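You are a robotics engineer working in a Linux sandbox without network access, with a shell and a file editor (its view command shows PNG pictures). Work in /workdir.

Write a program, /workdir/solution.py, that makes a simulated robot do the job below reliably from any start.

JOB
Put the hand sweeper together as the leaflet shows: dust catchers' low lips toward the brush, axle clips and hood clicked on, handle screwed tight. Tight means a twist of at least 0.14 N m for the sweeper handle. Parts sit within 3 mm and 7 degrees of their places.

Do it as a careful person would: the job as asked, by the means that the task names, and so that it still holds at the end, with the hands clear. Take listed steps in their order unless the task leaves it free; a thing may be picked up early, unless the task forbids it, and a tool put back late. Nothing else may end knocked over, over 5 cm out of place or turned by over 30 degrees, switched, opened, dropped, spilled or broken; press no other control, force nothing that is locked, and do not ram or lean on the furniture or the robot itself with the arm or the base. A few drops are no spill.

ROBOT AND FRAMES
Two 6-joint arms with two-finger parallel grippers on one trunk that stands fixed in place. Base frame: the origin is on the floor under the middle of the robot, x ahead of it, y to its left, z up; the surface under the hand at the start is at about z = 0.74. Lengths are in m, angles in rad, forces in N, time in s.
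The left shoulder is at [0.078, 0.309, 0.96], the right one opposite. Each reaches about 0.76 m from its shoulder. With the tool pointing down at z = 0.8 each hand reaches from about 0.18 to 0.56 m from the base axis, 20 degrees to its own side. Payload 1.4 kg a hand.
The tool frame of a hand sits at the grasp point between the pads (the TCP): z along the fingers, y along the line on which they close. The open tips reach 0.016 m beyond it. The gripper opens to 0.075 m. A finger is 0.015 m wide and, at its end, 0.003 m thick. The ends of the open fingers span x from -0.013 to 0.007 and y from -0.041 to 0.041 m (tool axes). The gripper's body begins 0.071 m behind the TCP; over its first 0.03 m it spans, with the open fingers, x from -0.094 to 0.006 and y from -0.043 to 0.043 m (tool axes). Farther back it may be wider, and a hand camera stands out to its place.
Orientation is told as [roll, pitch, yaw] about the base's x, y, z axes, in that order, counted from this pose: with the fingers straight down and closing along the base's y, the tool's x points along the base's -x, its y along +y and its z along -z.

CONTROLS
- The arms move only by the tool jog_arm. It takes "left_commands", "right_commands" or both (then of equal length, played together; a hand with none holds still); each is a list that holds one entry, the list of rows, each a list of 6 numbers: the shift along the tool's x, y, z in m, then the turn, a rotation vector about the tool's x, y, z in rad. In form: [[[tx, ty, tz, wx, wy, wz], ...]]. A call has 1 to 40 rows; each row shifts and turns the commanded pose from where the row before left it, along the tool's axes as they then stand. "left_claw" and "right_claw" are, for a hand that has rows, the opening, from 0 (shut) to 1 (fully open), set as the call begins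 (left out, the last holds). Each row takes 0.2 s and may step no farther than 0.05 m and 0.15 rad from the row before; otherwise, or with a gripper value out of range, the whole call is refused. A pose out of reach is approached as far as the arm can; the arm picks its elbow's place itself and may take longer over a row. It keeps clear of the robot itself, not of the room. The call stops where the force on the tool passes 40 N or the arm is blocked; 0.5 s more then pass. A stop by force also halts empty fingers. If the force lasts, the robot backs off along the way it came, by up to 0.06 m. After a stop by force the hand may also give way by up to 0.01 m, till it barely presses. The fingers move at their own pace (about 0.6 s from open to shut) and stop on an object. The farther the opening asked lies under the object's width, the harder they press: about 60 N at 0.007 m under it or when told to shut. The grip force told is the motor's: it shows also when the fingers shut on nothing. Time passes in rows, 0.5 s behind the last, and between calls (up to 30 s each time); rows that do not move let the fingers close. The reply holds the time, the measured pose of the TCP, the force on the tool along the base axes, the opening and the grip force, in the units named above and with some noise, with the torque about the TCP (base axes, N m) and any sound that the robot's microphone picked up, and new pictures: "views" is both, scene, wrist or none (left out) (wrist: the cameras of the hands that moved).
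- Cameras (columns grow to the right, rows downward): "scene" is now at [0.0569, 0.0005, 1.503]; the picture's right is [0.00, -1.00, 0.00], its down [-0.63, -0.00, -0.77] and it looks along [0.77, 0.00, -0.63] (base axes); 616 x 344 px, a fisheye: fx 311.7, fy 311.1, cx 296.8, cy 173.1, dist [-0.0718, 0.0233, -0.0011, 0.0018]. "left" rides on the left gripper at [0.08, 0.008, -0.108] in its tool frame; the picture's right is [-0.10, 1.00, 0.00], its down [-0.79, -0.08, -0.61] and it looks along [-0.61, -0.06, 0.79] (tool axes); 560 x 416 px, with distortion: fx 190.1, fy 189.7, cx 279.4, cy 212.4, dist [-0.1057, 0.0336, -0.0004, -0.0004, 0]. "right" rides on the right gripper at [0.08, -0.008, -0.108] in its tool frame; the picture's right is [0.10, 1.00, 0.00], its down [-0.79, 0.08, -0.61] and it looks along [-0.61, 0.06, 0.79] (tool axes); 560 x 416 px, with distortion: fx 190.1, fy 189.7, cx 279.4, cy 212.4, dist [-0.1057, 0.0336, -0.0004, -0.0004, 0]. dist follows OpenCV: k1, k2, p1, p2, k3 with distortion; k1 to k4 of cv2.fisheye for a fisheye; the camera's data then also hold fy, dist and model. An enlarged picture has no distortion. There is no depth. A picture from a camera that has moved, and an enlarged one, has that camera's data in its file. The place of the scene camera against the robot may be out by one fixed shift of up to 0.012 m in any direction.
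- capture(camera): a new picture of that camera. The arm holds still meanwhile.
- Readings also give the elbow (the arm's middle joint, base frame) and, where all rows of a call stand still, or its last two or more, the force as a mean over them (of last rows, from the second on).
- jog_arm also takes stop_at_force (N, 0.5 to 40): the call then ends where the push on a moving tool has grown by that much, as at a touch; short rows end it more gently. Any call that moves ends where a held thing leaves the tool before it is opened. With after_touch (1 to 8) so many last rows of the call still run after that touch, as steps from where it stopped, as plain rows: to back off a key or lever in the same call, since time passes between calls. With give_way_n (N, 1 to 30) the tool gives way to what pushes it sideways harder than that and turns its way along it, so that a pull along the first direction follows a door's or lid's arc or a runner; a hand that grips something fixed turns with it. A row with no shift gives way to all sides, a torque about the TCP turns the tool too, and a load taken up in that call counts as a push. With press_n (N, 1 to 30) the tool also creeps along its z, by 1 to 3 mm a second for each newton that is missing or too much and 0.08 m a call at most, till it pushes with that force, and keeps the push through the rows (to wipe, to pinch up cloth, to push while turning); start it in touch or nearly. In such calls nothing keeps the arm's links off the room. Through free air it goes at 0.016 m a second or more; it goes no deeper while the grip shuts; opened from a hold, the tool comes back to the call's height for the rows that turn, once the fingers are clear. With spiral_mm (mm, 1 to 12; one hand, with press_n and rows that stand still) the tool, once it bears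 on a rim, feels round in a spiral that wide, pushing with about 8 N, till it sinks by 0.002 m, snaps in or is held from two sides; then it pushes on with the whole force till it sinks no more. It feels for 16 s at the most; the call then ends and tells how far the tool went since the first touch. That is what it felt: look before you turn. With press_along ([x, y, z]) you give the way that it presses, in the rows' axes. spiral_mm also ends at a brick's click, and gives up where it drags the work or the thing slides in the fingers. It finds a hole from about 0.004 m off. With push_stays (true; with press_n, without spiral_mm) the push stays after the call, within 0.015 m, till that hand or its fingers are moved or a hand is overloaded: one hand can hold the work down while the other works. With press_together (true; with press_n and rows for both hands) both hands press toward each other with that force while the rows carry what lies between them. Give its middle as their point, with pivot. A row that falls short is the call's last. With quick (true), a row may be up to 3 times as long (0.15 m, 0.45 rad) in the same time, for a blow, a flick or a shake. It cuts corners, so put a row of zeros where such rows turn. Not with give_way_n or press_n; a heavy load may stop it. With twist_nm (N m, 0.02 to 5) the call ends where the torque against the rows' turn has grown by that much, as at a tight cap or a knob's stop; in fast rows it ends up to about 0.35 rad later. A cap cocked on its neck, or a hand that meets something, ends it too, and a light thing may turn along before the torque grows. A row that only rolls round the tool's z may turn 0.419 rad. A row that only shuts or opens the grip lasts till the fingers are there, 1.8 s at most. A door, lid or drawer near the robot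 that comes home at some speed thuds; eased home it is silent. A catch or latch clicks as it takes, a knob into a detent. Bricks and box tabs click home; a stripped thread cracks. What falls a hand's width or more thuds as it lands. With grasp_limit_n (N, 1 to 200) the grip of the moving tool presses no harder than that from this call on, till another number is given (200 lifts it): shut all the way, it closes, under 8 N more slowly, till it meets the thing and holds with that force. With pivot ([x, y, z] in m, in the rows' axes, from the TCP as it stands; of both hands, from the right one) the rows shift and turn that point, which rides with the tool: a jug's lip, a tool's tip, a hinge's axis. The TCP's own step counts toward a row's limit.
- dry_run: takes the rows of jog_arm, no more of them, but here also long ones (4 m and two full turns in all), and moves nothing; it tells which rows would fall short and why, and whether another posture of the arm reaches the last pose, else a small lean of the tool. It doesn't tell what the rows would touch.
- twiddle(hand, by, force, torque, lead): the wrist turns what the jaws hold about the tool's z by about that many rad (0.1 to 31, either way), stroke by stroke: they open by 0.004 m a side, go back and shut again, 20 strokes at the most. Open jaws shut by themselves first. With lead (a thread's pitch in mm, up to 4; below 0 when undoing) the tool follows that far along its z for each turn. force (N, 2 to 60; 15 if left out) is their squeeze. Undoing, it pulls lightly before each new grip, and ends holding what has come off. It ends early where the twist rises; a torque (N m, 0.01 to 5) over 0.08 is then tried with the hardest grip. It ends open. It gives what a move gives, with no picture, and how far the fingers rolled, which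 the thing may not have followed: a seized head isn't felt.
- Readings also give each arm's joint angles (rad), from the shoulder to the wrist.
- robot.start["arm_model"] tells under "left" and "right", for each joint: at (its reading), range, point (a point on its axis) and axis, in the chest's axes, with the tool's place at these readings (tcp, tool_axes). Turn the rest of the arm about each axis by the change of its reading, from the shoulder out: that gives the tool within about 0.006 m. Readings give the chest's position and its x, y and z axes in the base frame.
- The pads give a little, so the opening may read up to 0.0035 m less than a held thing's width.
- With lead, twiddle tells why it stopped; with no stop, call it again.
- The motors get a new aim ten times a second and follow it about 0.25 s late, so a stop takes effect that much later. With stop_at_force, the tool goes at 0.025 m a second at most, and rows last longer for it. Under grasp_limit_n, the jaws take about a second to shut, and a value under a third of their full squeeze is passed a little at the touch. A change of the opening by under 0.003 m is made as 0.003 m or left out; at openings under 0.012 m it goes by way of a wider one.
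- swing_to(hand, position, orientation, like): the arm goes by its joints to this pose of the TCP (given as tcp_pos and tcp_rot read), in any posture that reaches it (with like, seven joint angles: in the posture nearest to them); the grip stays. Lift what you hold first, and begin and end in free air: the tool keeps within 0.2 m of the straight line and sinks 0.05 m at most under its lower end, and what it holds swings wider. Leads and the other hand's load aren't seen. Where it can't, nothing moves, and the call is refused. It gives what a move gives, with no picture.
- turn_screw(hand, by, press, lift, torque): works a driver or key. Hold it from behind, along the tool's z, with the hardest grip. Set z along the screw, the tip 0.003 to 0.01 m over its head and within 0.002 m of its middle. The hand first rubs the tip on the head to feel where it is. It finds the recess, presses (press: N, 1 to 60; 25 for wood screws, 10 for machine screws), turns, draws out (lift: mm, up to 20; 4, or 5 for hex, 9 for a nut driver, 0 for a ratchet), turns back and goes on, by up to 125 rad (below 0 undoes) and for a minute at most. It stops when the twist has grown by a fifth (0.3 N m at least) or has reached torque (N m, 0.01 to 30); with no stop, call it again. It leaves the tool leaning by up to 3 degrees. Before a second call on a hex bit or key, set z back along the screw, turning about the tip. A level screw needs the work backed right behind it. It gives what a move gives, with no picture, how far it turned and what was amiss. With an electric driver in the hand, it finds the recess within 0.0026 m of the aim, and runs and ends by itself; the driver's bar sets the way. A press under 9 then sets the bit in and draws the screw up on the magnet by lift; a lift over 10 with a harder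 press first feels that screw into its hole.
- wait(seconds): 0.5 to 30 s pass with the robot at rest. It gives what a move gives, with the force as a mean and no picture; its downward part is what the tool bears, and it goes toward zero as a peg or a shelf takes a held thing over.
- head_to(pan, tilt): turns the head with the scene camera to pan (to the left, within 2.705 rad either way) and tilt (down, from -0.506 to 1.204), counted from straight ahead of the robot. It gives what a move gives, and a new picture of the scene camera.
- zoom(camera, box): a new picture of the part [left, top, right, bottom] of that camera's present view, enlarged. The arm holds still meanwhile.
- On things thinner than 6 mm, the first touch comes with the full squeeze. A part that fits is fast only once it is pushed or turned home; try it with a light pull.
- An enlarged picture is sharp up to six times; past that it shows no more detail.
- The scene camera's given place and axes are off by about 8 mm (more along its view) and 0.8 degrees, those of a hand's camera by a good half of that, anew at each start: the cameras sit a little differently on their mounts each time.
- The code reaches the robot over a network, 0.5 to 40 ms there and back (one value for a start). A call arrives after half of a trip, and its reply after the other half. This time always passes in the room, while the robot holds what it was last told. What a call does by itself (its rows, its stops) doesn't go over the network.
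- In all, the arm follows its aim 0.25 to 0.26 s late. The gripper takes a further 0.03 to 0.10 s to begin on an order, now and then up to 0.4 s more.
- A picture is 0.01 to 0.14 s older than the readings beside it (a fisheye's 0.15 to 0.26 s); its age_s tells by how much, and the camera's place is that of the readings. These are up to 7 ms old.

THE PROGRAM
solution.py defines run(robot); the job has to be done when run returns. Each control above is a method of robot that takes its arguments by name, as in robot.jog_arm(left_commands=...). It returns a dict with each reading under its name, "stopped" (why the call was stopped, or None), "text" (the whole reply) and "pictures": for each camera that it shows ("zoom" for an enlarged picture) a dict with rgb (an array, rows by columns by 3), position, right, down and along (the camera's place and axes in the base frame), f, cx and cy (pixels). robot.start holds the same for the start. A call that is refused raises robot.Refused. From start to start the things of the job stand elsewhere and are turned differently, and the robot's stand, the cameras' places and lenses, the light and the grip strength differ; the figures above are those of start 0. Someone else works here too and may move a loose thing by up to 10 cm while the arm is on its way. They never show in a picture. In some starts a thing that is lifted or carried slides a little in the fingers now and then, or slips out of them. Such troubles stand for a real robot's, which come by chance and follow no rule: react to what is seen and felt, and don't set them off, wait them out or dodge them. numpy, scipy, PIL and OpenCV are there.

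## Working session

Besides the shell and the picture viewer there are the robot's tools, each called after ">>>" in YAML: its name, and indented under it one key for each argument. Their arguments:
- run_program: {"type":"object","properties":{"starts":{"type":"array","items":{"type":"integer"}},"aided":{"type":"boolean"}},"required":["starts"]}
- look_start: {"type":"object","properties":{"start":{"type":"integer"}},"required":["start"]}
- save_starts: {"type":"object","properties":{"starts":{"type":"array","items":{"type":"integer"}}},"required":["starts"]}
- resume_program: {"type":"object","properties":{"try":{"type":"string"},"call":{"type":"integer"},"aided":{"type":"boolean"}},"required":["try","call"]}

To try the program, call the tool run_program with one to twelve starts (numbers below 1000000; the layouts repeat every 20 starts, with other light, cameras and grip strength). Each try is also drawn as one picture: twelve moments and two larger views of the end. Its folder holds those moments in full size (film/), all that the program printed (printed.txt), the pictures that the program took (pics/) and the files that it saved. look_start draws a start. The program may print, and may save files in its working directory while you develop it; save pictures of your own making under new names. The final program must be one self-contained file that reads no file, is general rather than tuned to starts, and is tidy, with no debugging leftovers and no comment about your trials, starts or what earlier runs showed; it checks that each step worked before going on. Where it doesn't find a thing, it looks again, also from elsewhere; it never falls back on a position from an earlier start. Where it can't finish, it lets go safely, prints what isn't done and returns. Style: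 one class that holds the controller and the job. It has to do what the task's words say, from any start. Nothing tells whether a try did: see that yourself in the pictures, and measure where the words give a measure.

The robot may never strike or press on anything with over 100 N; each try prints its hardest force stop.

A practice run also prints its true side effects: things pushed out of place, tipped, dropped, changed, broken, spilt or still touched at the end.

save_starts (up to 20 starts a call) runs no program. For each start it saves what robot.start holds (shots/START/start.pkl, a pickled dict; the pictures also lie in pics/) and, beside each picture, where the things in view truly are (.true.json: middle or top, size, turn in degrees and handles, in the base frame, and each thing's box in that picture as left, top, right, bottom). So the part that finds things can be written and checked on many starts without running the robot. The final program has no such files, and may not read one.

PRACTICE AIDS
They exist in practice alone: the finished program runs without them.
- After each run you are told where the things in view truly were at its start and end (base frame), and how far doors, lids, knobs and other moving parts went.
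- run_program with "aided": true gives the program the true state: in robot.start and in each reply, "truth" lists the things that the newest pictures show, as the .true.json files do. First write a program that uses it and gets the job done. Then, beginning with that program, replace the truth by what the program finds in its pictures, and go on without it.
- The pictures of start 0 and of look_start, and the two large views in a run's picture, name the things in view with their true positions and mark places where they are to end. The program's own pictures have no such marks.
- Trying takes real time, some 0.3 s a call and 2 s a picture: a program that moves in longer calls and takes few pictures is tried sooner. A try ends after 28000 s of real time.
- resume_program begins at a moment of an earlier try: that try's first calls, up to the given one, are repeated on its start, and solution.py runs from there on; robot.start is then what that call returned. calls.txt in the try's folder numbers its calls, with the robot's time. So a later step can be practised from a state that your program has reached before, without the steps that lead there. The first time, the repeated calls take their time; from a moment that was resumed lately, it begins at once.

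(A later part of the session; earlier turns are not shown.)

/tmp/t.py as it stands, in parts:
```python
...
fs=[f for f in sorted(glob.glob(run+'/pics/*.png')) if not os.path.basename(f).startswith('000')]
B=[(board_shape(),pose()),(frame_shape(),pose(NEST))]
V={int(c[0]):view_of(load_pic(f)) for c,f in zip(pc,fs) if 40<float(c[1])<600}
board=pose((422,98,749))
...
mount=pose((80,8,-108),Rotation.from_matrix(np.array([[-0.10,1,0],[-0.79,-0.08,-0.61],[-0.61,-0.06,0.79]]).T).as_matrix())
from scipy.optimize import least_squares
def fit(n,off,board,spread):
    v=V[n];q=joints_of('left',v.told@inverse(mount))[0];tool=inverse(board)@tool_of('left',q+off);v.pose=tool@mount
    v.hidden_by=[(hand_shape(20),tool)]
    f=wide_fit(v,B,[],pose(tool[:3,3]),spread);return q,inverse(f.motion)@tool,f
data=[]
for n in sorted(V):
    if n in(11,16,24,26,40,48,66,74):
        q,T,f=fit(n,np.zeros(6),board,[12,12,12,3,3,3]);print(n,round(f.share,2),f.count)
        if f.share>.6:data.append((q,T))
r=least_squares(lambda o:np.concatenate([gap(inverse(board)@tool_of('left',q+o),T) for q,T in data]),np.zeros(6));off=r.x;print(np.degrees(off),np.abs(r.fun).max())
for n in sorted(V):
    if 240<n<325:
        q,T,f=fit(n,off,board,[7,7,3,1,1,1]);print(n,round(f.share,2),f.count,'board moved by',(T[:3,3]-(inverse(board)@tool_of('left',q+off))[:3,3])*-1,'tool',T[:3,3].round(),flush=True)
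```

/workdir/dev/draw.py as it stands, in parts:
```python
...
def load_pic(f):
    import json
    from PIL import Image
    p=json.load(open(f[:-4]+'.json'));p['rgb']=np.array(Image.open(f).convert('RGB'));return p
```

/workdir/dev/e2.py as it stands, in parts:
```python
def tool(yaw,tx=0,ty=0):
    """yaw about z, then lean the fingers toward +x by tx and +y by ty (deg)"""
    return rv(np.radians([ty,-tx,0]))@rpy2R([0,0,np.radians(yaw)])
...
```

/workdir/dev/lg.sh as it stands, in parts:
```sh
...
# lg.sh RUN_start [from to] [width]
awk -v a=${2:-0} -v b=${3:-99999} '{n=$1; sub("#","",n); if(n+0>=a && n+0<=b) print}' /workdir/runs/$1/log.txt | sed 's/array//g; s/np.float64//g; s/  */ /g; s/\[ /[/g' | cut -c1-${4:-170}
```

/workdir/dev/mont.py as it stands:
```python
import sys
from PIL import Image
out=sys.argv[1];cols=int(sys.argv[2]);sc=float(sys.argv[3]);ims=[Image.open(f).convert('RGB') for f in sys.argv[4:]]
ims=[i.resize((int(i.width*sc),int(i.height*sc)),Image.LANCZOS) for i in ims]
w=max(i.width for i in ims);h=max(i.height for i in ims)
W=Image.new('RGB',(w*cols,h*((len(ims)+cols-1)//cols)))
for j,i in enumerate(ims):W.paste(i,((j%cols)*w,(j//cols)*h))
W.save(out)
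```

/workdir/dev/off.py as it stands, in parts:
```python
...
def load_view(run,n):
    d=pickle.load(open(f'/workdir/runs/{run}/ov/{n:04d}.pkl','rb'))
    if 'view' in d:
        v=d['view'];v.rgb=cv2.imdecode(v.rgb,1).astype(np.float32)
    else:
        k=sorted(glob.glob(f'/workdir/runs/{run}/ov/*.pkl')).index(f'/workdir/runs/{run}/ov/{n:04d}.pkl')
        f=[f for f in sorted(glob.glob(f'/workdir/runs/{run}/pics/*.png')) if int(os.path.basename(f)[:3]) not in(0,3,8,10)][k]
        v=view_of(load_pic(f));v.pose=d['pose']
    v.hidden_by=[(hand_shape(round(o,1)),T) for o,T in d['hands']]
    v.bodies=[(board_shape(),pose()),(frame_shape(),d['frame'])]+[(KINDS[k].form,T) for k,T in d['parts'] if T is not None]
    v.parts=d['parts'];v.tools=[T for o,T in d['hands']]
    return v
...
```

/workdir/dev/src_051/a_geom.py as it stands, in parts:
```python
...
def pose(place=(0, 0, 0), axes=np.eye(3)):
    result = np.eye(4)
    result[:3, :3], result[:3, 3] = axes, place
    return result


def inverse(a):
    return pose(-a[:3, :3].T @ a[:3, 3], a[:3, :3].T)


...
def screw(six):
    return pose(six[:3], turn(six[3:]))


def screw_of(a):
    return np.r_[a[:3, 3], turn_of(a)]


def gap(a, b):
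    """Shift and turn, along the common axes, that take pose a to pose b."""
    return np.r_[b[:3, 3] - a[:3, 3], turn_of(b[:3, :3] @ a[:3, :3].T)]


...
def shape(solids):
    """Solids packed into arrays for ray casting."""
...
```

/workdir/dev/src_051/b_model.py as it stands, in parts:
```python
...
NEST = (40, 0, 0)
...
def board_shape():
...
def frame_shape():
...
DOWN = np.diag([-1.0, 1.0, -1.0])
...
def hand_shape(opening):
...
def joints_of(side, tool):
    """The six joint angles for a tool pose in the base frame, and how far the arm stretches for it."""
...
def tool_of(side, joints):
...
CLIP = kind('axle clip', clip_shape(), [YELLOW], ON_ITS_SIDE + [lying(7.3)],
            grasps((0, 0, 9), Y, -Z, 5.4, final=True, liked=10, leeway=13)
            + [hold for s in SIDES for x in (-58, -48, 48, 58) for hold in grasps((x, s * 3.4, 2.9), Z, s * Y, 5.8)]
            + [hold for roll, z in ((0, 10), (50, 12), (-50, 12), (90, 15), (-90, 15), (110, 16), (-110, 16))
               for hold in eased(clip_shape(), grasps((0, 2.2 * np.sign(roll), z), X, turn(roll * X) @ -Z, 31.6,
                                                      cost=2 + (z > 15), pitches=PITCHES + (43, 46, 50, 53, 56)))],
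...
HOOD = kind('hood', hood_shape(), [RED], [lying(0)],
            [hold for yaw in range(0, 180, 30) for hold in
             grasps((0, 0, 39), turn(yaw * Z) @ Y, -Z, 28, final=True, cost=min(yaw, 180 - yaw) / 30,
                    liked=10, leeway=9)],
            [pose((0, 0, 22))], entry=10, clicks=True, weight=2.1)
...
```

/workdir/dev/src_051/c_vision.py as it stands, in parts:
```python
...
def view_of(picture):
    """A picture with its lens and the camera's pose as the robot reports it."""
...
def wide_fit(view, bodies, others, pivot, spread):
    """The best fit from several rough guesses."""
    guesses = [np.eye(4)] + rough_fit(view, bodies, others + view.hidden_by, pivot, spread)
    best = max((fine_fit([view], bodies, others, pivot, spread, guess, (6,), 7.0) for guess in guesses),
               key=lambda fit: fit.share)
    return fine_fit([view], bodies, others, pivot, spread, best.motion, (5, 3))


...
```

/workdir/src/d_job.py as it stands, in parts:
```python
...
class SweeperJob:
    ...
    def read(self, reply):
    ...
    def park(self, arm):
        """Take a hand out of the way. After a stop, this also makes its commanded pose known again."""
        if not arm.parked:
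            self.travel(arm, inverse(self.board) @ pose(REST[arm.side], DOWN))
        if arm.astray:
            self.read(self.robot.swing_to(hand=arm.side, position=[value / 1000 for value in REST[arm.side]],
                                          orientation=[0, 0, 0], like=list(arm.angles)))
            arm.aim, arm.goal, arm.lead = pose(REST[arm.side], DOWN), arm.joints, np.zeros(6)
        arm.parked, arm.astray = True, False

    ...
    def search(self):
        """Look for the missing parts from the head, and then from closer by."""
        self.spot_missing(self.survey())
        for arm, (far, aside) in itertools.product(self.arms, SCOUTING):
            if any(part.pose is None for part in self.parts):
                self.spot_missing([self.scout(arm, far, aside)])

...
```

```bash
cd /workdir; python3 - <<'EOF'
s=open('/tmp/t.py').read()
s=s.replace("from scipy.optimize import least_squares","""from scipy.optimize import least_squares
told_mount=mount
import pickle
v7=view_of(load_pic(fs[[int(c[0]) for c in pc].index(7)]));v7.pose=mount
f=wide_fit(v7,[(hand_shape(70),pose())],[],mount,[4,4,8,.8,.8,.8]);mount=inverse(f.motion)@mount;print('mount',f.share,screw_of(inverse(told_mount)@mount))""")
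s=s.replace("v.told@inverse(mount)","v.told@inverse(told_mount)")
s=s.replace("r=least_squares(lambda o:np.concatenate([gap(inverse(board)@tool_of('left',q+o),T) for q,T in data]),np.zeros(6));off=r.x;print(np.degrees(off),np.abs(r.fun).max())",
"r=least_squares(lambda o:np.r_[np.concatenate([gap(inverse(board@screw(o[6:]))@tool_of('left',q+o[:6]),T) for q,T in data]),o[6:]*[.2,.2,.5,2,2,2]],np.zeros(12));off=r.x[:6];board=board@screw(r.x[6:]);print(np.degrees(off),r.x[6:],np.abs(r.fun).max())")
s=s.replace("if n in(11,16,24,26,40,48,66,74):","if n in(11,16,24,26,40,48,66,74,229,233):").replace("if 240<n<325","if 264<n<325")
s=s.replace("B=[(board_shape(),pose()),(frame_shape(),pose(NEST))]","B=[(board_shape(),pose()),(frame_shape(),pose(NEST))];O=[]")
s=s.replace("f=wide_fit(v,B,[],pose(tool[:3,3]),spread)","f=wide_fit(v,B+([(CLIP.form,pose(NEST)@g) for g in CLIP.goals] if n>226 else []),[(HOOD.form,pose((72,275,0)))],pose(tool[:3,3]),spread)")
open('/tmp/t.py','w').write(s)
EOF
python3 /tmp/t.py
```

```text
mount 0.914572864321608 [ 1.63 -3.13  7.11  0.04 -0.21  0.42]
11 0.8 402
16 0.79 618
24 0.72 700
26 0.7 706
40 0.79 848
48 0.78 737
66 0.78 1052
74 0.78 625
229 0.72 25
233 0.58 24
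[-2.58 -1.5   0.7   0.84  4.6   2.35] [ 0.35 -4.58  1.09  1.45 -0.9   0.28] 9.914879999965464
265 0.67 981 board moved by [-6.32 -4.63  8.27] tool [95.  5. 85.]
267 0.77 199 board moved by [-3.16 10.99 -2.22] tool [-177.  207.   87.]
271 0.76 195 board moved by [-2.8   9.25 -2.35] tool [-183.  207.   86.]
273 0.67 135 board moved by [-3.76  9.59 -1.13] tool [-183.  209.   63.]
277 0.58 176 board moved by [-6.46  7.28 -1.1 ] tool [-172.  209.   72.]
279 0.55 1253 board moved by [-9.95 -2.26  4.76] tool [-3. -3. 95.]
281 0.54 1243 board moved by [-10.07  -1.92   4.71] tool [-6. -4. 88.]
283 0.54 1244 board moved by [-9.92 -1.77  4.8 ] tool [-6. -4. 87.]
285 0.54 1250 board moved by [-10.02  -1.5    4.58] tool [-6. -4. 87.]
287 0.54 1249 board moved by [-9.6  -1.27  4.65] tool [-6. -4. 87.]
289 0.54 1206 board moved by [-9.47 -1.09  4.71] tool [-4. -5. 87.]
296 0.85 251 board moved by [ 1.17  0.8  -1.94] tool [-46. 219.  91.]
300 0.79 395 board moved by [ 3.35  0.5  -1.02] tool [-56. 218.  92.]
304 0.78 269 board moved by [3.99 2.4  0.51] tool [-50. 218.  68.]
308 0.67 345 board moved by [3.76 1.02 0.09] tool [-51. 219.  75.]
310 0.58 1290 board moved by [ 1.   -5.94  6.23] tool [-25.   0. 104.]
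312 0.6 1272 board moved by [ 2.45 -4.19  6.25] tool [-18.   0.  91.]
```

```bash
cd /workdir; cp solution.py dev/final_051.py; cat > solution.py <<'EOF'
def run(robot):
    r = robot.capture(camera='scene')
    t = r.get('truth')
    for x in (t['things'] if isinstance(t, dict) else t):
        if any(k in x['name'] for k in ('board', 'frame', 'handle', 'comb')): print(x['name'], x['centre'], x['yaw'])
    print(r['left_ft_force'], r['left_tcp_pos'], r['left_tcp_rot'], r['left_elbow'])
EOF
```

```text
(no output)
```

>>> resume_program:
  try: "051_start1015"
  call: 277
  aided: true

```text
start 1015: the program crashed; ended at 506 s after 1 calls; force stops 0; side effects: sweeper pan0 is still touched; picture: runs/052_start1015/film.png
truly, at the start (base frame, m): brush roller middle [0.302, -0.167, 0.769], turned 0.0 degrees; sweeper wheel middle [0.312, 0.188, 0.769], turned 0.0 degrees; sweeper wheel middle [0.312, 0.128, 0.769], turned 0.0 degrees; sweeper wheel middle [0.312, 0.068, 0.769], turned 0.0 degrees; sweeper wheel middle [0.312, 0.008, 0.769], turned 0.0 degrees; brush comb middle [0.367, -0.167, 0.769], turned -90.0 degrees; brush comb middle [0.407, -0.167, 0.769], turned -90.0 degrees; dust catcher middle [0.256, 0.306, 0.771], turned -84.0 degrees; dust catcher middle [0.372, 0.373, 0.772], turned -90.0 degrees; axle clip middle [0.569, -0.132, 0.753], turned 175.0 degrees; axle clip middle [0.484, -0.105, 0.757], turned -176.0 degrees; sweeper hood middle [0.494, 0.373, 0.777], turned -90.0 degrees; sweeper handle middle [0.547, -0.267, 0.82], turned -90.0 degrees; sweeper work board middle [0.422, 0.098, 0.756], turned -90.0 degrees; sweeper frame middle [0.462, 0.098, 0.766], turned -90.0 degrees
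truly, at the end (base frame, m): brush roller middle [0.462, 0.098, 0.77], turned 0.0 degrees; sweeper wheel middle [0.498, 0.191, 0.77], turned 0.0 degrees; sweeper wheel middle [0.426, 0.192, 0.77], turned 0.0 degrees; sweeper wheel middle [0.498, 0.005, 0.77], turned 0.0 degrees; sweeper wheel middle [0.426, 0.004, 0.77], turned 0.0 degrees; brush comb middle [0.367, -0.167, 0.769], turned -90.0 degrees; brush comb middle [0.407, -0.167, 0.769], turned -90.0 degrees; dust catcher middle [0.257, 0.305, 0.801], turned -84.0 degrees; dust catcher middle [0.513, 0.097, 0.776], turned 90.0 degrees; axle clip middle [0.462, 0.017, 0.788], turned 90.0 degrees; axle clip middle [0.462, 0.179, 0.788], turned -90.0 degrees; sweeper hood middle [0.494, 0.373, 0.777], turned -90.0 degrees; sweeper handle middle [0.547, -0.267, 0.82], turned -90.0 degrees; sweeper work board middle [0.422, 0.098, 0.756], turned -90.0 degrees; sweeper frame middle [0.462, 0.098, 0.766], turned -90.0 degrees
brush comb [0.367, -0.167, 0.769] -90.0
brush comb [0.407, -0.167, 0.769] -90.0
sweeper handle [0.547, -0.267, 0.82] -90.0
sweeper work board [0.422, 0.098, 0.756] -90.0
sweeper frame [0.462, 0.098, 0.766] -90.0
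Traceback (most recent call last):
  File "solution.py", line 6, in run
    print(r['left_ft_force'], r['left_tcp_pos'], r['left_tcp_rot'], r['left_elbow'])
          ~^^^^^^^^^^^^^^^^^
KeyError: 'left_ft_force'
```

```bash
cd /workdir; sed -i 's/^    print(r\[.left_ft.*/    s = robot.start; print([s.get(k) for k in ("left_ft_force", "left_tcp_pos", "left_tcp_rot", "left_elbow", "heard", "stopped")])/' solution.py; cat solution.py
```

```text
def run(robot):
    r = robot.capture(camera='scene')
    t = r.get('truth')
    for x in (t['things'] if isinstance(t, dict) else t):
        if any(k in x['name'] for k in ('board', 'frame', 'handle', 'comb')): print(x['name'], x['centre'], x['yaw'])
    s = robot.start; print([s.get(k) for k in ("left_ft_force", "left_tcp_pos", "left_tcp_rot", "left_elbow", "heard", "stopped")])
```

>>> resume_program:
  try: "051_start1015"
  call: 292
  aided: true

```text
start 1015: the program ran to its end; ended at 538 s after 1 calls; force stops 0; side effects: sweeper pan0 is still touched; picture: runs/053_start1015/film.png
truly, at the start (base frame, m): brush roller middle [0.302, -0.167, 0.769], turned 0.0 degrees; sweeper wheel middle [0.312, 0.188, 0.769], turned 0.0 degrees; sweeper wheel middle [0.312, 0.128, 0.769], turned 0.0 degrees; sweeper wheel middle [0.312, 0.068, 0.769], turned 0.0 degrees; sweeper wheel middle [0.312, 0.008, 0.769], turned 0.0 degrees; brush comb middle [0.367, -0.167, 0.769], turned -90.0 degrees; brush comb middle [0.407, -0.167, 0.769], turned -90.0 degrees; dust catcher middle [0.256, 0.306, 0.771], turned -84.0 degrees; dust catcher middle [0.372, 0.373, 0.772], turned -90.0 degrees; axle clip middle [0.569, -0.132, 0.753], turned 175.0 degrees; axle clip middle [0.484, -0.105, 0.757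], turned -176.0 degrees; sweeper hood middle [0.494, 0.373, 0.777], turned -90.0 degrees; sweeper handle middle [0.547, -0.267, 0.82], turned -90.0 degrees; sweeper work board middle [0.422, 0.098, 0.756], turned -90.0 degrees; sweeper frame middle [0.462, 0.098, 0.766], turned -90.0 degrees
truly, at the end (base frame, m): brush roller middle [0.471, 0.096, 0.77], turned 1.0 degrees; sweeper wheel middle [0.505, 0.189, 0.77], turned 1.0 degrees; sweeper wheel middle [0.433, 0.189, 0.77], turned 0.0 degrees; sweeper wheel middle [0.509, 0.003, 0.77], turned 1.0 degrees; sweeper wheel middle [0.437, 0.001, 0.77], turned 1.0 degrees; brush comb middle [0.381, -0.171, 0.769], turned -89.0 degrees; brush comb middle [0.421, -0.17, 0.769], turned -89.0 degrees; dust catcher middle [0.382, 0.313, 0.774], turned -90.0 degrees; dust catcher middle [0.523, 0.096, 0.776], turned 91.0 degrees; axle clip middle [0.473, 0.014, 0.788], turned 91.0 degrees; axle clip middle [0.47, 0.176, 0.788], turned -89.0 degrees; sweeper hood middle [0.498, 0.371, 0.777], turned -89.0 degrees; sweeper handle middle [0.563, -0.268, 0.82], turned -89.0 degrees; sweeper frame middle [0.471, 0.095, 0.766], turned -89.0 degrees; sweeper work board middle [0.431, 0.095, 0.756], turned -89.0 degrees; staff t-shirt middle [0.719, 0.204, 0.786], its own corners (two of the hem, then the upper outer ends) [[0.621, 0.246, 0.742], [0.652, 0.228, 0.741], [0.621, 0.165, 0.771], [0.623, 0.178, 0.744]], the middle of its top edge [0.777, 0.183, 0.819], 12% lying open
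brush comb [0.381, -0.171, 0.769] -89.0
brush comb [0.421, -0.17, 0.769] -89.0
sweeper handle [0.563, -0.268, 0.82] -89.0
sweeper frame [0.471, 0.095, 0.766] -89.0
sweeper work board [0.431, 0.095, 0.756] -89.0
[[-1.2, -0.2, 0.5], [0.3775, 0.3149, 0.7932], [-0.063, 0.319, -0.024], [0.278, 0.3121, 1.1352], None, None]
```

```bash
cd /workdir; cp dev/final_051.py solution.py; for r in runs/04[467]_start*; do s=${r##*start}; echo "$r L$((s%20)) $(grep -c 'cannot be lined' $r/log.txt) $(tail -1 $r/log.txt | grep -o 'board \[[^]]*\]')"; done; python3 - <<'EOF'
import cv2,glob,numpy as np,os,json
run='/workdir/runs/051_start1015'
calls=[l.split() for l in open(run+'/calls.txt')]
pc=[c for c in calls if c[3] in('zoom','capture','head_to')]
fs=[f for f in sorted(glob.glob(run+'/pics/*.png')) if not os.path.basename(f).startswith('000')]
ims=[]
for c,f in zip(pc,fs):
    if int(c[0]) in (273,277,279,281,283,285,287,289,296):
        j=json.load(open(f[:-4]+'.json'));print(c[0],np.round(np.array(j['position'])*1000,1),np.round(j['along'],3))
    if int(c[0]) in (277,279,281,289):
        im=cv2.imread(f);im=cv2.resize(im,None,fx=760/im.shape[1],fy=760/im.shape[1]);cv2.putText(im,c[0],(4,18),0,.6,(0,255,255),2);cv2.imwrite(f'/tmp/p{c[0]}.jpg',im)
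EOF
python3 dev/mont.py /tmp/m.jpg 2 1 /tmp/p277.jpg /tmp/p279.jpg /tmp/p281.jpg /tmp/p289.jpg
```

```text
runs/044_start22 L2 0 board [508.29 164.68 743.03  -0.07   0.87   2.27]
runs/044_start26 L6 0 board [488.3  130.91 740.67  -0.25   0.46  -1.86]
runs/044_start28 L8 0 board [483.05 128.84 748.83  -0.33  -0.05  -1.85]
runs/044_start29 L9 0 board [462.65 153.45 740.45   0.04   1.05   1.07]
runs/044_start30 L10 0 board [426.96 100.21 742.47  -0.2    0.41   0.02]
runs/044_start33 L13 0 board [411.46 106.9  745.83   0.03   0.61   0.79]
runs/044_start34 L14 0 board [478.73 144.84 741.43  -0.14   0.42  -0.53]
runs/044_start35 L15 1 board [420.27 114.47 744.07   0.06   0.43   2.29]
runs/044_start36 L16 0 board [470.54  92.68 743.67  -0.01   0.46  -0.67]
runs/044_start38 L18 0 board [519.14 156.73 747.96  -0.11   0.31   1.02]
runs/044_start39 L19 0 board [413.67 103.94 742.46  -0.12   0.96   1.36]
runs/044_start40 L0 0 board [458.35 152.06 746.93   0.13   0.43   0.87]
runs/046_start41 L1 0 board [469.92 148.52 746.61   0.     0.4    0.32]
runs/046_start42 L2 0 board [507.67 165.2  744.24   0.02   0.89   2.32]
runs/046_start43 L3 0 board [415.4  148.12 746.94   0.07   0.48   0.17]
runs/046_start44 L4 0 board [468.9  148.51 742.23   0.03   0.55  -0.09]
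runs/046_start45 L5 0 board [469.28 138.46 744.48  -0.13   0.43  -1.33]
runs/046_start46 L6 0 board [488.43 132.08 742.1   -0.21   0.39  -1.77]
runs/046_start47 L7 0 board [464.7  107.25 746.03   0.11   0.58   2.78]
runs/046_start49 L9 0 board [461.86 150.86 740.49  -0.08   1.09   0.76]
runs/046_start51 L11 0 board [473.79  87.96 739.38  -0.1    0.87  -1.26]
runs/046_start52 L12 0 board [434.86 118.96 747.09  -0.35   0.21  -4.06]
runs/046_start55 L15 1 board [421.11 116.36 744.21   0.13   0.47   2.23]
runs/046_start57 L17 1 board [416.88 135.91 741.25  -0.15   0.39  -1.57]
runs/047_start50 L10 0 board [423.77  99.13 741.06  -0.17   0.76   0.14]
runs/047_start53 L13 0 board [412.04 108.84 746.02   0.07   0.61   0.79]
runs/047_start54 L14 0 board [479.96 145.95 742.18  -0.05   0.37  -0.59]
runs/047_start56 L16 0 board [470.59  95.65 745.39   0.03   0.48  -0.63]
runs/047_start59 L19 0 board [415.65 105.78 744.22  -0.12   0.85   1.5 ]
runs/047_start60 L0 0 board [457.76 151.3  746.47   0.07   0.31   0.91]
runs/047_start64 L4 0 board [469.97 147.83 744.18   0.07   0.53  -0.13]
runs/047_start68 L8 0 board [477.61 124.88 750.03  -0.32   0.14  -2.41]
runs/047_start69 L9 0 board [461.43 151.55 741.61   0.1    1.16   0.86]
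runs/047_start72 L12 0 board [434.12 119.44 748.11  -0.39   0.15  -4.11]
runs/047_start77 L17 0 board [417.93 141.68 742.99  -0.07   0.39  -1.39]
runs/047_start78 L18 0 board [521.04 155.84 744.01  -0.08   0.48   1.23]
273 [153.6 317.5 916.3] [ 0.645 -0.085 -0.76 ]
277 [161.5 316.2 924.9] [ 0.648 -0.086 -0.757]
279 [369.6 111.1 968.1] [ 0.356 -0.16  -0.921]
281 [369.2 110.2 961.2] [ 0.34  -0.154 -0.928]
283 [369.3 110.2 961.2] [ 0.34  -0.154 -0.928]
285 [369.2 110.3 960.7] [ 0.339 -0.154 -0.928]
287 [369.6 110.5 960.7] [ 0.34  -0.154 -0.928]
289 [370.6 110.5 960.4] [ 0.343 -0.159 -0.926]
296 [336.2 329.5 963. ] [ 0.328 -0.12  -0.937]
```

View /tmp/m.jpg

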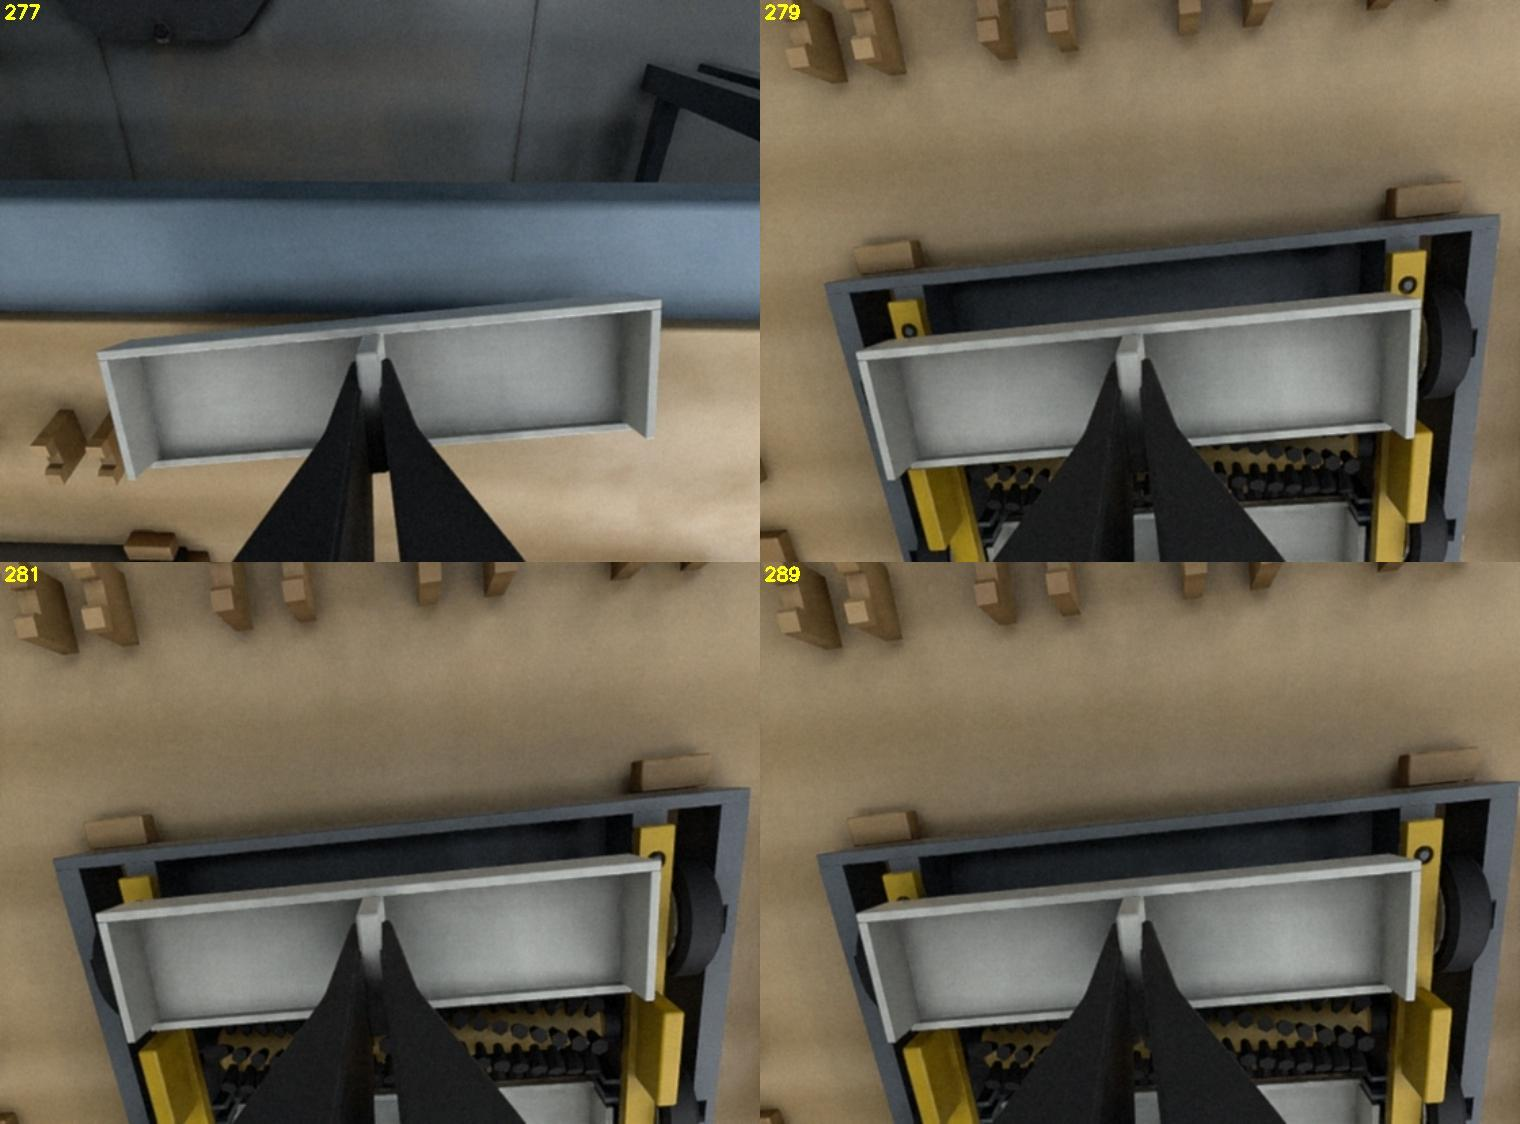

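```bash
cd /workdir; cp runs/053_start1015/solution.py solution.py
```

```text
(no output)
```

>>> resume_program:
  try: "051_start1015"
  call: 290
  aided: true

```text
start 1015: the program ran to its end; ended at 531 s after 1 calls; force stops 0; side effects: sweeper pan0 is still touched; picture: runs/054_start1015/film.png
truly, at the start (base frame, m): brush roller middle [0.302, -0.167, 0.769], turned 0.0 degrees; sweeper wheel middle [0.312, 0.188, 0.769], turned 0.0 degrees; sweeper wheel middle [0.312, 0.128, 0.769], turned 0.0 degrees; sweeper wheel middle [0.312, 0.068, 0.769], turned 0.0 degrees; sweeper wheel middle [0.312, 0.008, 0.769], turned 0.0 degrees; brush comb middle [0.367, -0.167, 0.769], turned -90.0 degrees; brush comb middle [0.407, -0.167, 0.769], turned -90.0 degrees; dust catcher middle [0.256, 0.306, 0.771], turned -84.0 degrees; dust catcher middle [0.372, 0.373, 0.772], turned -90.0 degrees; axle clip middle [0.569, -0.132, 0.753], turned 175.0 degrees; axle clip middle [0.484, -0.105, 0.757], turned -176.0 degrees; sweeper hood middle [0.494, 0.373, 0.777], turned -90.0 degrees; sweeper handle middle [0.547, -0.267, 0.82], turned -90.0 degrees; sweeper work board middle [0.422, 0.098, 0.756], turned -90.0 degrees; sweeper frame middle [0.462, 0.098, 0.766], turned -90.0 degrees
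truly, at the end (base frame, m): brush roller middle [0.462, 0.098, 0.77], turned 0.0 degrees; sweeper wheel middle [0.498, 0.191, 0.77], turned 0.0 degrees; sweeper wheel middle [0.426, 0.192, 0.77], turned 0.0 degrees; sweeper wheel middle [0.498, 0.005, 0.77], turned 0.0 degrees; sweeper wheel middle [0.426, 0.004, 0.77], turned 0.0 degrees; brush comb middle [0.367, -0.167, 0.769], turned -90.0 degrees; brush comb middle [0.407, -0.167, 0.769], turned -90.0 degrees; dust catcher middle [0.422, 0.092, 0.813], turned -90.0 degrees; dust catcher middle [0.513, 0.097, 0.776], turned 90.0 degrees; axle clip middle [0.462, 0.017, 0.788], turned 90.0 degrees; axle clip middle [0.462, 0.179, 0.788], turned -90.0 degrees; sweeper hood middle [0.494, 0.373, 0.777], turned -90.0 degrees; sweeper handle middle [0.547, -0.267, 0.82], turned -90.0 degrees; sweeper frame middle [0.462, 0.098, 0.766], turned -90.0 degrees; sweeper work board middle [0.422, 0.098, 0.756], turned -90.0 degrees; staff t-shirt middle [0.719, 0.204, 0.786], its own corners (two of the hem, then the upper outer ends) [[0.621, 0.246, 0.742], [0.652, 0.228, 0.741], [0.621, 0.165, 0.771], [0.623, 0.178, 0.744]], the middle of its top edge [0.777, 0.183, 0.819], 12% lying open
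brush comb [0.367, -0.167, 0.769] -90.0
brush comb [0.407, -0.167, 0.769] -90.0
sweeper handle [0.547, -0.267, 0.82] -90.0
sweeper frame [0.462, 0.098, 0.766] -90.0
sweeper work board [0.422, 0.098, 0.756] -90.0
[[-3.8, 1.5, -1.0], [0.4159, 0.0887, 0.8364], [-0.103, 0.293, -0.047], [0.293, 0.1961, 1.0802], None, None]
```

```bash
cd /workdir; cp dev/final_051.py solution.py; for r in 046_start55 046_start57; do n=$(grep -n 'cannot be lined' runs/$r/log.txt | head -1 | cut -d: -f1); sed -n "$((n-26)),$((n+8))p" runs/$r/log.txt | grep -E "plan|load|SETB|PICK|LET|find|checkp" | sed 's/np.float64//g; s/  */ /g; s/\[(0.*)\]//' | cut -c1-170; echo; done; python3 - <<'EOF'
import pickle,numpy as np
np.set_printoptions(precision=3,suppress=True,linewidth=200)
import re
for r in ('046_start55','046_start57'):
    n=int(re.search(r'#(\d+) t\d+ SETBACK.*cannot be lined',open(f'/workdir/runs/{r}/log.txt').read())[1])
    for t in pickle.load(open(f'/workdir/runs/{r}/trace.pkl','rb')):
        if n-14<t[0]<n+4:print(t[0],t[2],'goal',t[3],'joints',t[4],t[8])
EOF
```

```text
#308 t619 load  in frame [-48.34 -1.29 40.4 -0.05 -0.6 0.07] by [-0.01 0.01 -0.04 -0.08 -0.01 -0.02] op 4.1
#310 t625 load  in frame [-46.99 -2.15 40.96 -0.14 -0.91 0.08] by [ 0.02 -0. -0.01 0.01 -0.01 0.01] op 4.1
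#312 t630 load  in frame [-47.7 -2. 40.43 -0.07 -0.76 0.05] by [ 0. -0. -0.01 -0.02 -0. -0.01] op 4.1
#314 t634 load  in frame [-45.99 -2.87 41.12 -0.21 -1.1 0.04] by [-0.01 0.02 0.03 0.01 0.03 0. ] op 4.1
#322 t647 load  in frame [-49.13 0.04 38.73 -0.71 0.03 -0.23] by [-0.03 -0.08 0.01 -0.11 0.01 -0.07] op 4.1
#324 t653 load  in frame [-48.86 0.04 38.79 -0.53 -0.03 0.21] by [ 0. 0.08 0. 0.07 -0.01 0.05] op 4.1
#326 t658 load  in frame [-45.27 -1.68 40.96 -0.85 -0.84 0.23] by [ 0. -0.01 -0.04 0.02 -0.03 0.02] op 4.1
#328 t663 load  in frame [-45.14 -1.86 41. -0.85 -0.87 0.22] by [ 0.03 -0.01 0.02 0.03 -0. 0.01] op 4.1
#330 t668 load  in frame [-45.14 -1.92 40.9 -0.83 -0.87 0.21] by [-0. -0. 0. 0.02 0. 0.01] op 4.1
#332 t674 SETBACK the dust catcher cannot be lined up in this grip
#332 t674 == checkpoint recover
#334 t680 LET GO at [-80.68 217.61 0.07 0.2 0.34 0.06] F [0.1 0.4 0.2]
#342 t689 plan dust catcher (0.1, 'left', 'put', array([-11.05, -0.02, 3.84, -0.01, -0.01, -0.01])) cpu 0.3
#342 t689 PICK left dust catcher [-38.29 215.5 -0.01 0.23 -0.15 0.23] tool [ 0.23 -10.15 0.19]
#344 t708 find dust catcher  [-38.23 214.99 -0.49 0.08 -0.11 0.36]

#391 t726 find handle  [ 126.64 -369.13 4.06 0.16 0.05 0. ]
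#400 t736 load  in frame [ 89.45 -365.33 34.51 0.07 -2.42 0.04] by [ 2.8 0.03 0.55 0.12 -1.59 -0.01] op 26.0
#400 t736 plan handle (0.0, 'right', 'put', array([39.04, 0.06, 73.45, 0.02, 0.02, 44.93])) cpu 0.3
#402 t744 load  in frame [ 5.89 0.66 99.87 0.11 -0.31 44.66] by [ 0.23 0.05 0. 0.03 -0.15 0.01] op 26.0
#404 t746 load  in frame [ 0.77 3.16 93.74 0.08 -0.7 45.26] by [ 0.04 0.05 0.01 0.02 -0.01 0. ] op 26.0
#406 t748 load  in frame [ 0.76 3.96 91.72 0.21 -1.05 45.21] by [ 0.04 0.03 -0.01 0.02 -0.01 0. ] op 26.0
#408 t750 load  in frame [ 0.64 3.93 91.49 0.21 -1.04 45.19] by [ 0.02 -0. -0.01 -0.01 -0.01 0. ] op 26.0
#410 t752 load  in frame [ 0.56 3.86 91.34 0.2 -1. 45.19] by [ 0.01 -0.01 -0.01 -0.02 0. 0. ] op 26.0
#412 t755 load  in frame [ 0.47 3.63 91.11 0.18 -0.94 45.16] by [ 0.01 -0.01 0.01 -0.02 0. 0. ] op 26.0
#416 t759 SETBACK the handle cannot be lined up in this grip
#416 t759 == checkpoint recover
#418 t765 LET GO at [-119.13 1.33 2.25 0.16 -2.34 44.95] F [-0.1 0.3 0.4]

319 1 goal [-0.42   1.137  0.589  1.714 -0.184  0.377] joints [-0.42   1.121  0.585  1.706 -0.192  0.365] [-0.1  1.2  5.1]
320 6 goal [-0.418  1.082  0.568  1.768 -0.188  0.372] joints [-0.416  1.094  0.555  1.714 -0.195  0.36 ] [-5.4  1.7 -3. ]
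321 2 goal [-0.417  1.087  0.598  1.733 -0.187  0.371] joints [-0.415  1.096  0.607  1.713 -0.196  0.362] [-3.7  2.  -0.1]
323 1 goal [-0.419  1.086  0.6    1.733 -0.187  0.373] joints [-0.414  1.096  0.605  1.715 -0.194  0.369] [ 2.3 -1.2 -0.4]
325 1 goal [-0.419  1.087  0.597  1.734 -0.189  0.372] joints [-0.414  1.094  0.595  1.712 -0.195  0.369] [-5.3  1.8 -0.7]
327 1 goal [-0.418  1.089  0.597  1.735 -0.189  0.371] joints [-0.414  1.095  0.593  1.713 -0.195  0.368] [-3.   0.7  0. ]
329 1 goal [-0.418  1.089  0.598  1.734 -0.189  0.371] joints [-0.414  1.095  0.593  1.712 -0.195  0.368] [ 3.  -1.7 -0.3]
331 1 goal [-0.414  1.098  0.587  1.715 -0.196  0.368] joints [-0.414  1.093  0.59   1.709 -0.197  0.362] [-1.6  0.8 -0.5]
332 1 goal [-0.414  1.093  0.59   1.709 -0.197  0.362] joints [-0.414  1.095  0.585  1.711 -0.201  0.361] [-3.3  1.1 -1. ]
333 17 goal [ 0.047  0.767  1.222  1.454 -0.033 -0.069] joints [ 0.049  0.772  1.212  1.462 -0.028 -0.069] [0.2 0.  0. ]
334 10 goal [ 0.047  0.841  1.265  1.338 -0.033 -0.069] joints [ 0.05   0.845  1.26   1.344 -0.029 -0.069] [0.1 0.4 0.2]
335 1 goal [ 0.05   0.845  1.26   1.344 -0.029 -0.069] joints [ 0.05   0.843  1.261  1.342 -0.03  -0.068] [0.5 0.3 0.1]
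403 2 goal [ 0.859  0.652  1.232  0.263 -0.036 -0.097] joints [ 0.859  0.655  1.221  0.257 -0.034 -0.1  ] [4.  3.2 0. ]
405 1 goal [ 0.858  0.656  1.233  0.256 -0.036 -0.103] joints [ 0.859  0.656  1.233  0.238 -0.032 -0.102] [-0.7 -1.3 -0.4]
407 1 goal [ 0.857  0.657  1.232  0.255 -0.036 -0.104] joints [ 0.859  0.656  1.235  0.236 -0.033 -0.103] [-0.7 -1.3 -0.7]
409 1 goal [ 0.857  0.657  1.234  0.254 -0.035 -0.104] joints [ 0.859  0.656  1.235  0.236 -0.032 -0.103] [0.  0.2 0.3]
411 1 goal [ 0.857  0.657  1.234  0.253 -0.034 -0.104] joints [ 0.859  0.656  1.235  0.237 -0.034 -0.103] [-0.4  0.   1.4]
413 1 goal [ 0.859  0.654  1.242  0.231 -0.033 -0.105] joints [ 0.859  0.655  1.236  0.23  -0.042 -0.101] [0.8 1.9 0.4]
414 1 goal [ 0.859  0.655  1.236  0.23  -0.042 -0.101] joints [ 0.859  0.655  1.237  0.228 -0.038 -0.101] [ 0.  -0.5 -1. ]
415 1 goal [ 0.859  0.655  1.237  0.228 -0.038 -0.101] joints [ 0.859  0.655  1.236  0.223 -0.04  -0.097] [-0.1  0.3  0. ]
416 1 goal [ 0.859  0.655  1.236  0.223 -0.04  -0.097] joints [ 0.859  0.657  1.234  0.217 -0.04  -0.101] [-2.3 -2.4 -1.1]
417 12 goal [ 1.085  0.511  1.724 -0.104 -0.223 -0.235] joints [ 1.085  0.507  1.724 -0.114 -0.222 -0.239] [-0.2 -0.2  1.3]
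418 10 goal [ 1.085  0.615  1.754 -0.238 -0.224 -0.236] joints [ 1.086  0.612  1.752 -0.238 -0.222 -0.239] [-0.1  0.3  0.4]
419 1 goal [ 1.086  0.612  1.752 -0.238 -0.222 -0.239] joints [ 1.087  0.611  1.752 -0.235 -0.225 -0.239] [ 0.7 -0.7  0. ]
```

```bash
cd /workdir; python3 - <<'EOF'
import pickle,numpy as np,glob,re
np.set_printoptions(precision=3,suppress=True,linewidth=200)
d=pickle.load(open(sorted(glob.glob('/workdir/shots/*/start.pkl'))[0],'rb'))
print([j['range'] for j in (d['arm_model']['left']['joints'] if 'joints' in d['arm_model']['left'] else d['arm_model']['left'].values()) if isinstance(j,dict) and 'range' in j])
for r in sorted(glob.glob('/workdir/runs/04[467]_start*')):
    tr=pickle.load(open(r+'/trace.pkl','rb'));last=open(r+'/log.txt').read().strip().split('\n')[-1]
    off=np.radians(np.array(eval(re.search(r'offsets (\[.*?\)\]) board',last)[1].replace('array','list'))))
    for k,side in enumerate(('left','right')):
        T=[t for t in tr if t[1]==side];g=np.array([t[7] for t in T]);q=np.array([t[4] for t in T])
        m=g[:,3]>1.68
        if m.any():print(r[-11:],'L',int(r.split('start')[1])%20,side,'off3',off[k,3].round(3),'max aim',g[:,3].max().round(3),'max joint',q[:,3].max().round(3),'n',m.sum(),'lag at max',(g[:,3]-q[:,3])[g[:,3].argmax()].round(3))
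EOF
```

```text
[]
044_start22 L 2 left off3 0.075 max aim 1.734 max joint 1.636 n 1 lag at max 0.099
044_start26 L 6 left off3 -0.094 max aim 1.692 max joint 1.685 n 4 lag at max 0.007
044_start35 L 15 left off3 0.029 max aim 1.755 max joint 1.717 n 7 lag at max 0.043
046_start46 L 6 left off3 -0.088 max aim 1.692 max joint 1.686 n 3 lag at max 0.005
046_start52 L 12 left off3 -0.084 max aim 1.693 max joint 1.694 n 6 lag at max -0.0
046_start55 L 15 left off3 0.033 max aim 1.76 max joint 1.715 n 18 lag at max 0.047
047_start72 L 12 left off3 -0.078 max aim 1.694 max joint 1.687 n 4 lag at max 0.007
```

```bash
cd /workdir; python3 - <<'EOF'
import pickle,numpy as np,glob,re
np.set_printoptions(precision=3,suppress=True,linewidth=200)
d=pickle.load(open(sorted(glob.glob('/workdir/shots/*/start.pkl'))[0],'rb'))
m=d['arm_model']['left'];print(type(m), list(m.keys()) if isinstance(m,dict) else len(m))
print(str(m)[:1500]); print(d['left_joint angles'])
exec(open('/workdir/dev/off.py').read())
T=pose(np.array(d['left_tcp_pos'])*1000,Rotation.from_euler('xyz',d['left_tcp_rot']).as_matrix()@DOWN);np.set_printoptions(precision=3);print(joints_of('left',T))
for r in ('044_start22','046_start55','044_start35'):
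    print(r)
    for t in pickle.load(open(f'/workdir/runs/{r}/trace.pkl','rb')):
        if t[7][3]>1.66:print(t[0],t[1],t[2],'aim',t[7],'joints',t[4],t[8],t[10])
EOF
```

```text
<class 'dict'> ['at', 'range', 'point', 'axis', 'slides', 'tcp', 'tool_axes']
{'at': [-0.48887, 0.08919, 0.0, 1.76313, 1.28927, 1.58092, -0.48712], 'range': [[-2.58309, 3.01942], [-1.53589, 2.05949], [0.0, 0.0], [0.03491, 3.05433], [-1.53589, 1.53589], [0.03491, 3.10669], [-2.05949, 2.05949]], 'point': [[0.06, 0.3, -0.0409], [0.0777, 0.3094, 0.0], [0.0777, 0.3094, 0.0], [0.0984, 0.3204, 0.263], [0.3209, 0.4388, 0.2525], [0.3558, 0.4574, 0.1785], [0.3208, 0.4391, 0.1432]], 'axis': [[0.0, 0.0, -1.0], [-0.4697, 0.8828, 0.0], [0.0, 0.0, 0.0], [-0.4697, 0.8828, 0.0], [-0.4697, 0.8828, 0.0], [0.8828, 0.4697, 0.0], [0.0047, -0.009, 0.9999]], 'slides': [False, False, False, False, False, False, False], 'tcp': [0.2761, 0.4402, 0.0124], 'tool_axes': [[-1.0, -0.0019, 0.0047], [-0.0018, 1.0, 0.009], [-0.0047, 0.009, -0.9999]]}
[-0.489, 0.089, 0.0, 1.763, 1.29, 1.581, -0.487]
(array([ 0.488,  0.091,  1.522,  1.529,  0.009, -0.486]), 373.908925744922)
044_start22
170 left 7 aim [-0.105  1.14   0.576  1.734 -0.008  0.102] joints [-0.106  1.164  0.575  1.635 -0.01   0.102] [ 0.1  0.2 -1.8] [-0.06, -0.45, 0.0]
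046_start55
303 left 18 aim [-0.421  1.083  0.586  1.754 -0.201  0.371] joints [-0.413  1.073  0.578  1.715 -0.196  0.368] [-1.6  0.9 -0.1] [-0.06, -0.13, 0.0]
305 left 2 aim [-0.427  1.1    0.605  1.729 -0.188  0.377] joints [-0.418  1.09   0.596  1.713 -0.193  0.372] [-2.8  1.8  0.6] [-0.03, -0.05, 0.01]
307 left 1 aim [-0.427  1.101  0.606  1.73  -0.18   0.378] joints [-0.42   1.092  0.604  1.713 -0.184  0.377] [ 0.5 -0.8  0.1] [-0.03, -0.02, 0.0]
309 left 1 aim [-0.426  1.1    0.593  1.739 -0.179  0.379] joints [-0.42   1.093  0.598  1.714 -0.183  0.378] [-4.3  2.1 -1.3] [-0.08, -0.09, 0.0]
311 left 1 aim [-0.424  1.095  0.605  1.735 -0.183  0.379] joints [-0.42   1.094  0.599  1.714 -0.185  0.377] [ 2.4 -0.7  0.6] [-0.06, -0.05, -0.02]
313 left 1 aim [-0.423  1.101  0.589  1.74  -0.184  0.379] joints [-0.42   1.094  0.592  1.713 -0.183  0.377] [-8.5  3.5 -0.4] [-0.09, -0.14, 0.01]
315 left 3 aim [-0.423  1.113  0.588  1.712 -0.185  0.378] joints [-0.42   1.105  0.586  1.709 -0.183  0.378] [0.6 0.2 0.8] [-0.01, 0.0, -0.02]
316 left 3 aim [-0.422  1.115  0.589  1.711 -0.185  0.377] joints [-0.42   1.104  0.59   1.705 -0.183  0.378] [ 1.  -0.1  0.8] [0.0, 0.02, 0.01]
317 left 3 aim [-0.423  1.127  0.589  1.711 -0.185  0.378] joints [-0.42   1.111  0.59   1.706 -0.184  0.377] [-1.4  0.4  0.9] [-0.05, 0.0, -0.02]
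318 left 3 aim [-0.423  1.148  0.59   1.711 -0.185  0.377] joints [-0.42   1.117  0.588  1.71  -0.192  0.376] [-5.5  4.8  3.6] [-0.29, -0.02, 0.03]
319 left 1 aim [-0.422  1.165  0.596  1.674 -0.168  0.377] joints [-0.42   1.121  0.585  1.706 -0.192  0.365] [-0.1  1.2  5.1] [-0.32, 0.05, 0.01]
320 left 6 aim [-0.408  1.069  0.56   1.76  -0.196  0.367] joints [-0.416  1.094  0.555  1.714 -0.195  0.36 ] [-5.4  1.7 -3. ] [-0.09, -0.31, -0.09]
321 left 2 aim [-0.407  1.093  0.606  1.73  -0.194  0.366] joints [-0.415  1.096  0.607  1.713 -0.196  0.362] [-3.7  2.  -0.1] [-0.07, -0.09, 0.0]
323 left 1 aim [-0.417  1.09   0.606  1.733 -0.195  0.375] joints [-0.414  1.096  0.605  1.715 -0.194  0.369] [ 2.3 -1.2 -0.4] [-0.02, -0.07, -0.04]
325 left 1 aim [-0.418  1.094  0.593  1.737 -0.197  0.372] joints [-0.414  1.094  0.595  1.712 -0.195  0.369] [-5.3  1.8 -0.7] [-0.05, -0.1, -0.04]
327 left 1 aim [-0.416  1.1    0.592  1.741 -0.197  0.368] joints [-0.414  1.095  0.593  1.713 -0.195  0.368] [-3.   0.7  0. ] [-0.01, -0.1, 0.01]
329 left 1 aim [-0.414  1.099  0.597  1.737 -0.197  0.365] joints [-0.414  1.095  0.593  1.712 -0.195  0.368] [ 3.  -1.7 -0.3] [-0.02, -0.04, 0.04]
331 left 1 aim [-0.412  1.096  0.587  1.718 -0.207  0.358] joints [-0.414  1.093  0.59   1.709 -0.197  0.362] [-1.6  0.8 -0.5] [0.04, -0.05, 0.05]
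332 left 1 aim [-0.412  1.091  0.59   1.712 -0.209  0.363] joints [-0.414  1.095  0.585  1.711 -0.201  0.361] [-3.3  1.1 -1. ] [0.02, -0.02, -0.01]
044_start35
364 left 18 aim [-0.423  1.091  0.589  1.755 -0.205  0.366] joints [-0.415  1.077  0.583  1.713 -0.197  0.365] [ 0.5  0.3 -0.6] [-0.04, -0.15, -0.03]
366 left 2 aim [-0.426  1.105  0.605  1.738 -0.206  0.37 ] joints [-0.416  1.095  0.6    1.713 -0.199  0.363] [-2.7  1.9 -1.2] [-0.02, -0.1, -0.03]
368 left 1 aim [-0.422  1.106  0.596  1.743 -0.207  0.371] joints [-0.416  1.1    0.593  1.717 -0.201  0.366] [-2.2  1.6 -0.6] [0.0, -0.11, -0.01]
370 left 1 aim [-0.426  1.108  0.585  1.749 -0.198  0.374] joints [-0.418  1.098  0.594  1.71  -0.198  0.37 ] [-8.1  4.1 -0.9] [-0.11, -0.16, 0.01]
372 left 1 aim [-0.427  1.111  0.58   1.751 -0.19   0.376] joints [-0.419  1.104  0.58   1.715 -0.193  0.371] [ 3.  -0.7  0.2] [-0.07, -0.09, 0.0]
374 left 1 aim [-0.427  1.109  0.58   1.753 -0.188  0.377] joints [-0.419  1.103  0.584  1.713 -0.195  0.371] [-5.1  1.9 -1.3] [-0.09, -0.14, -0.02]
376 left 1 aim [-0.423  1.1    0.581  1.715 -0.204  0.376] joints [-0.419  1.101  0.582  1.711 -0.199  0.372] [ 1.2 -1.1 -0.9] [-0.02, -0.01, 0.0]
```

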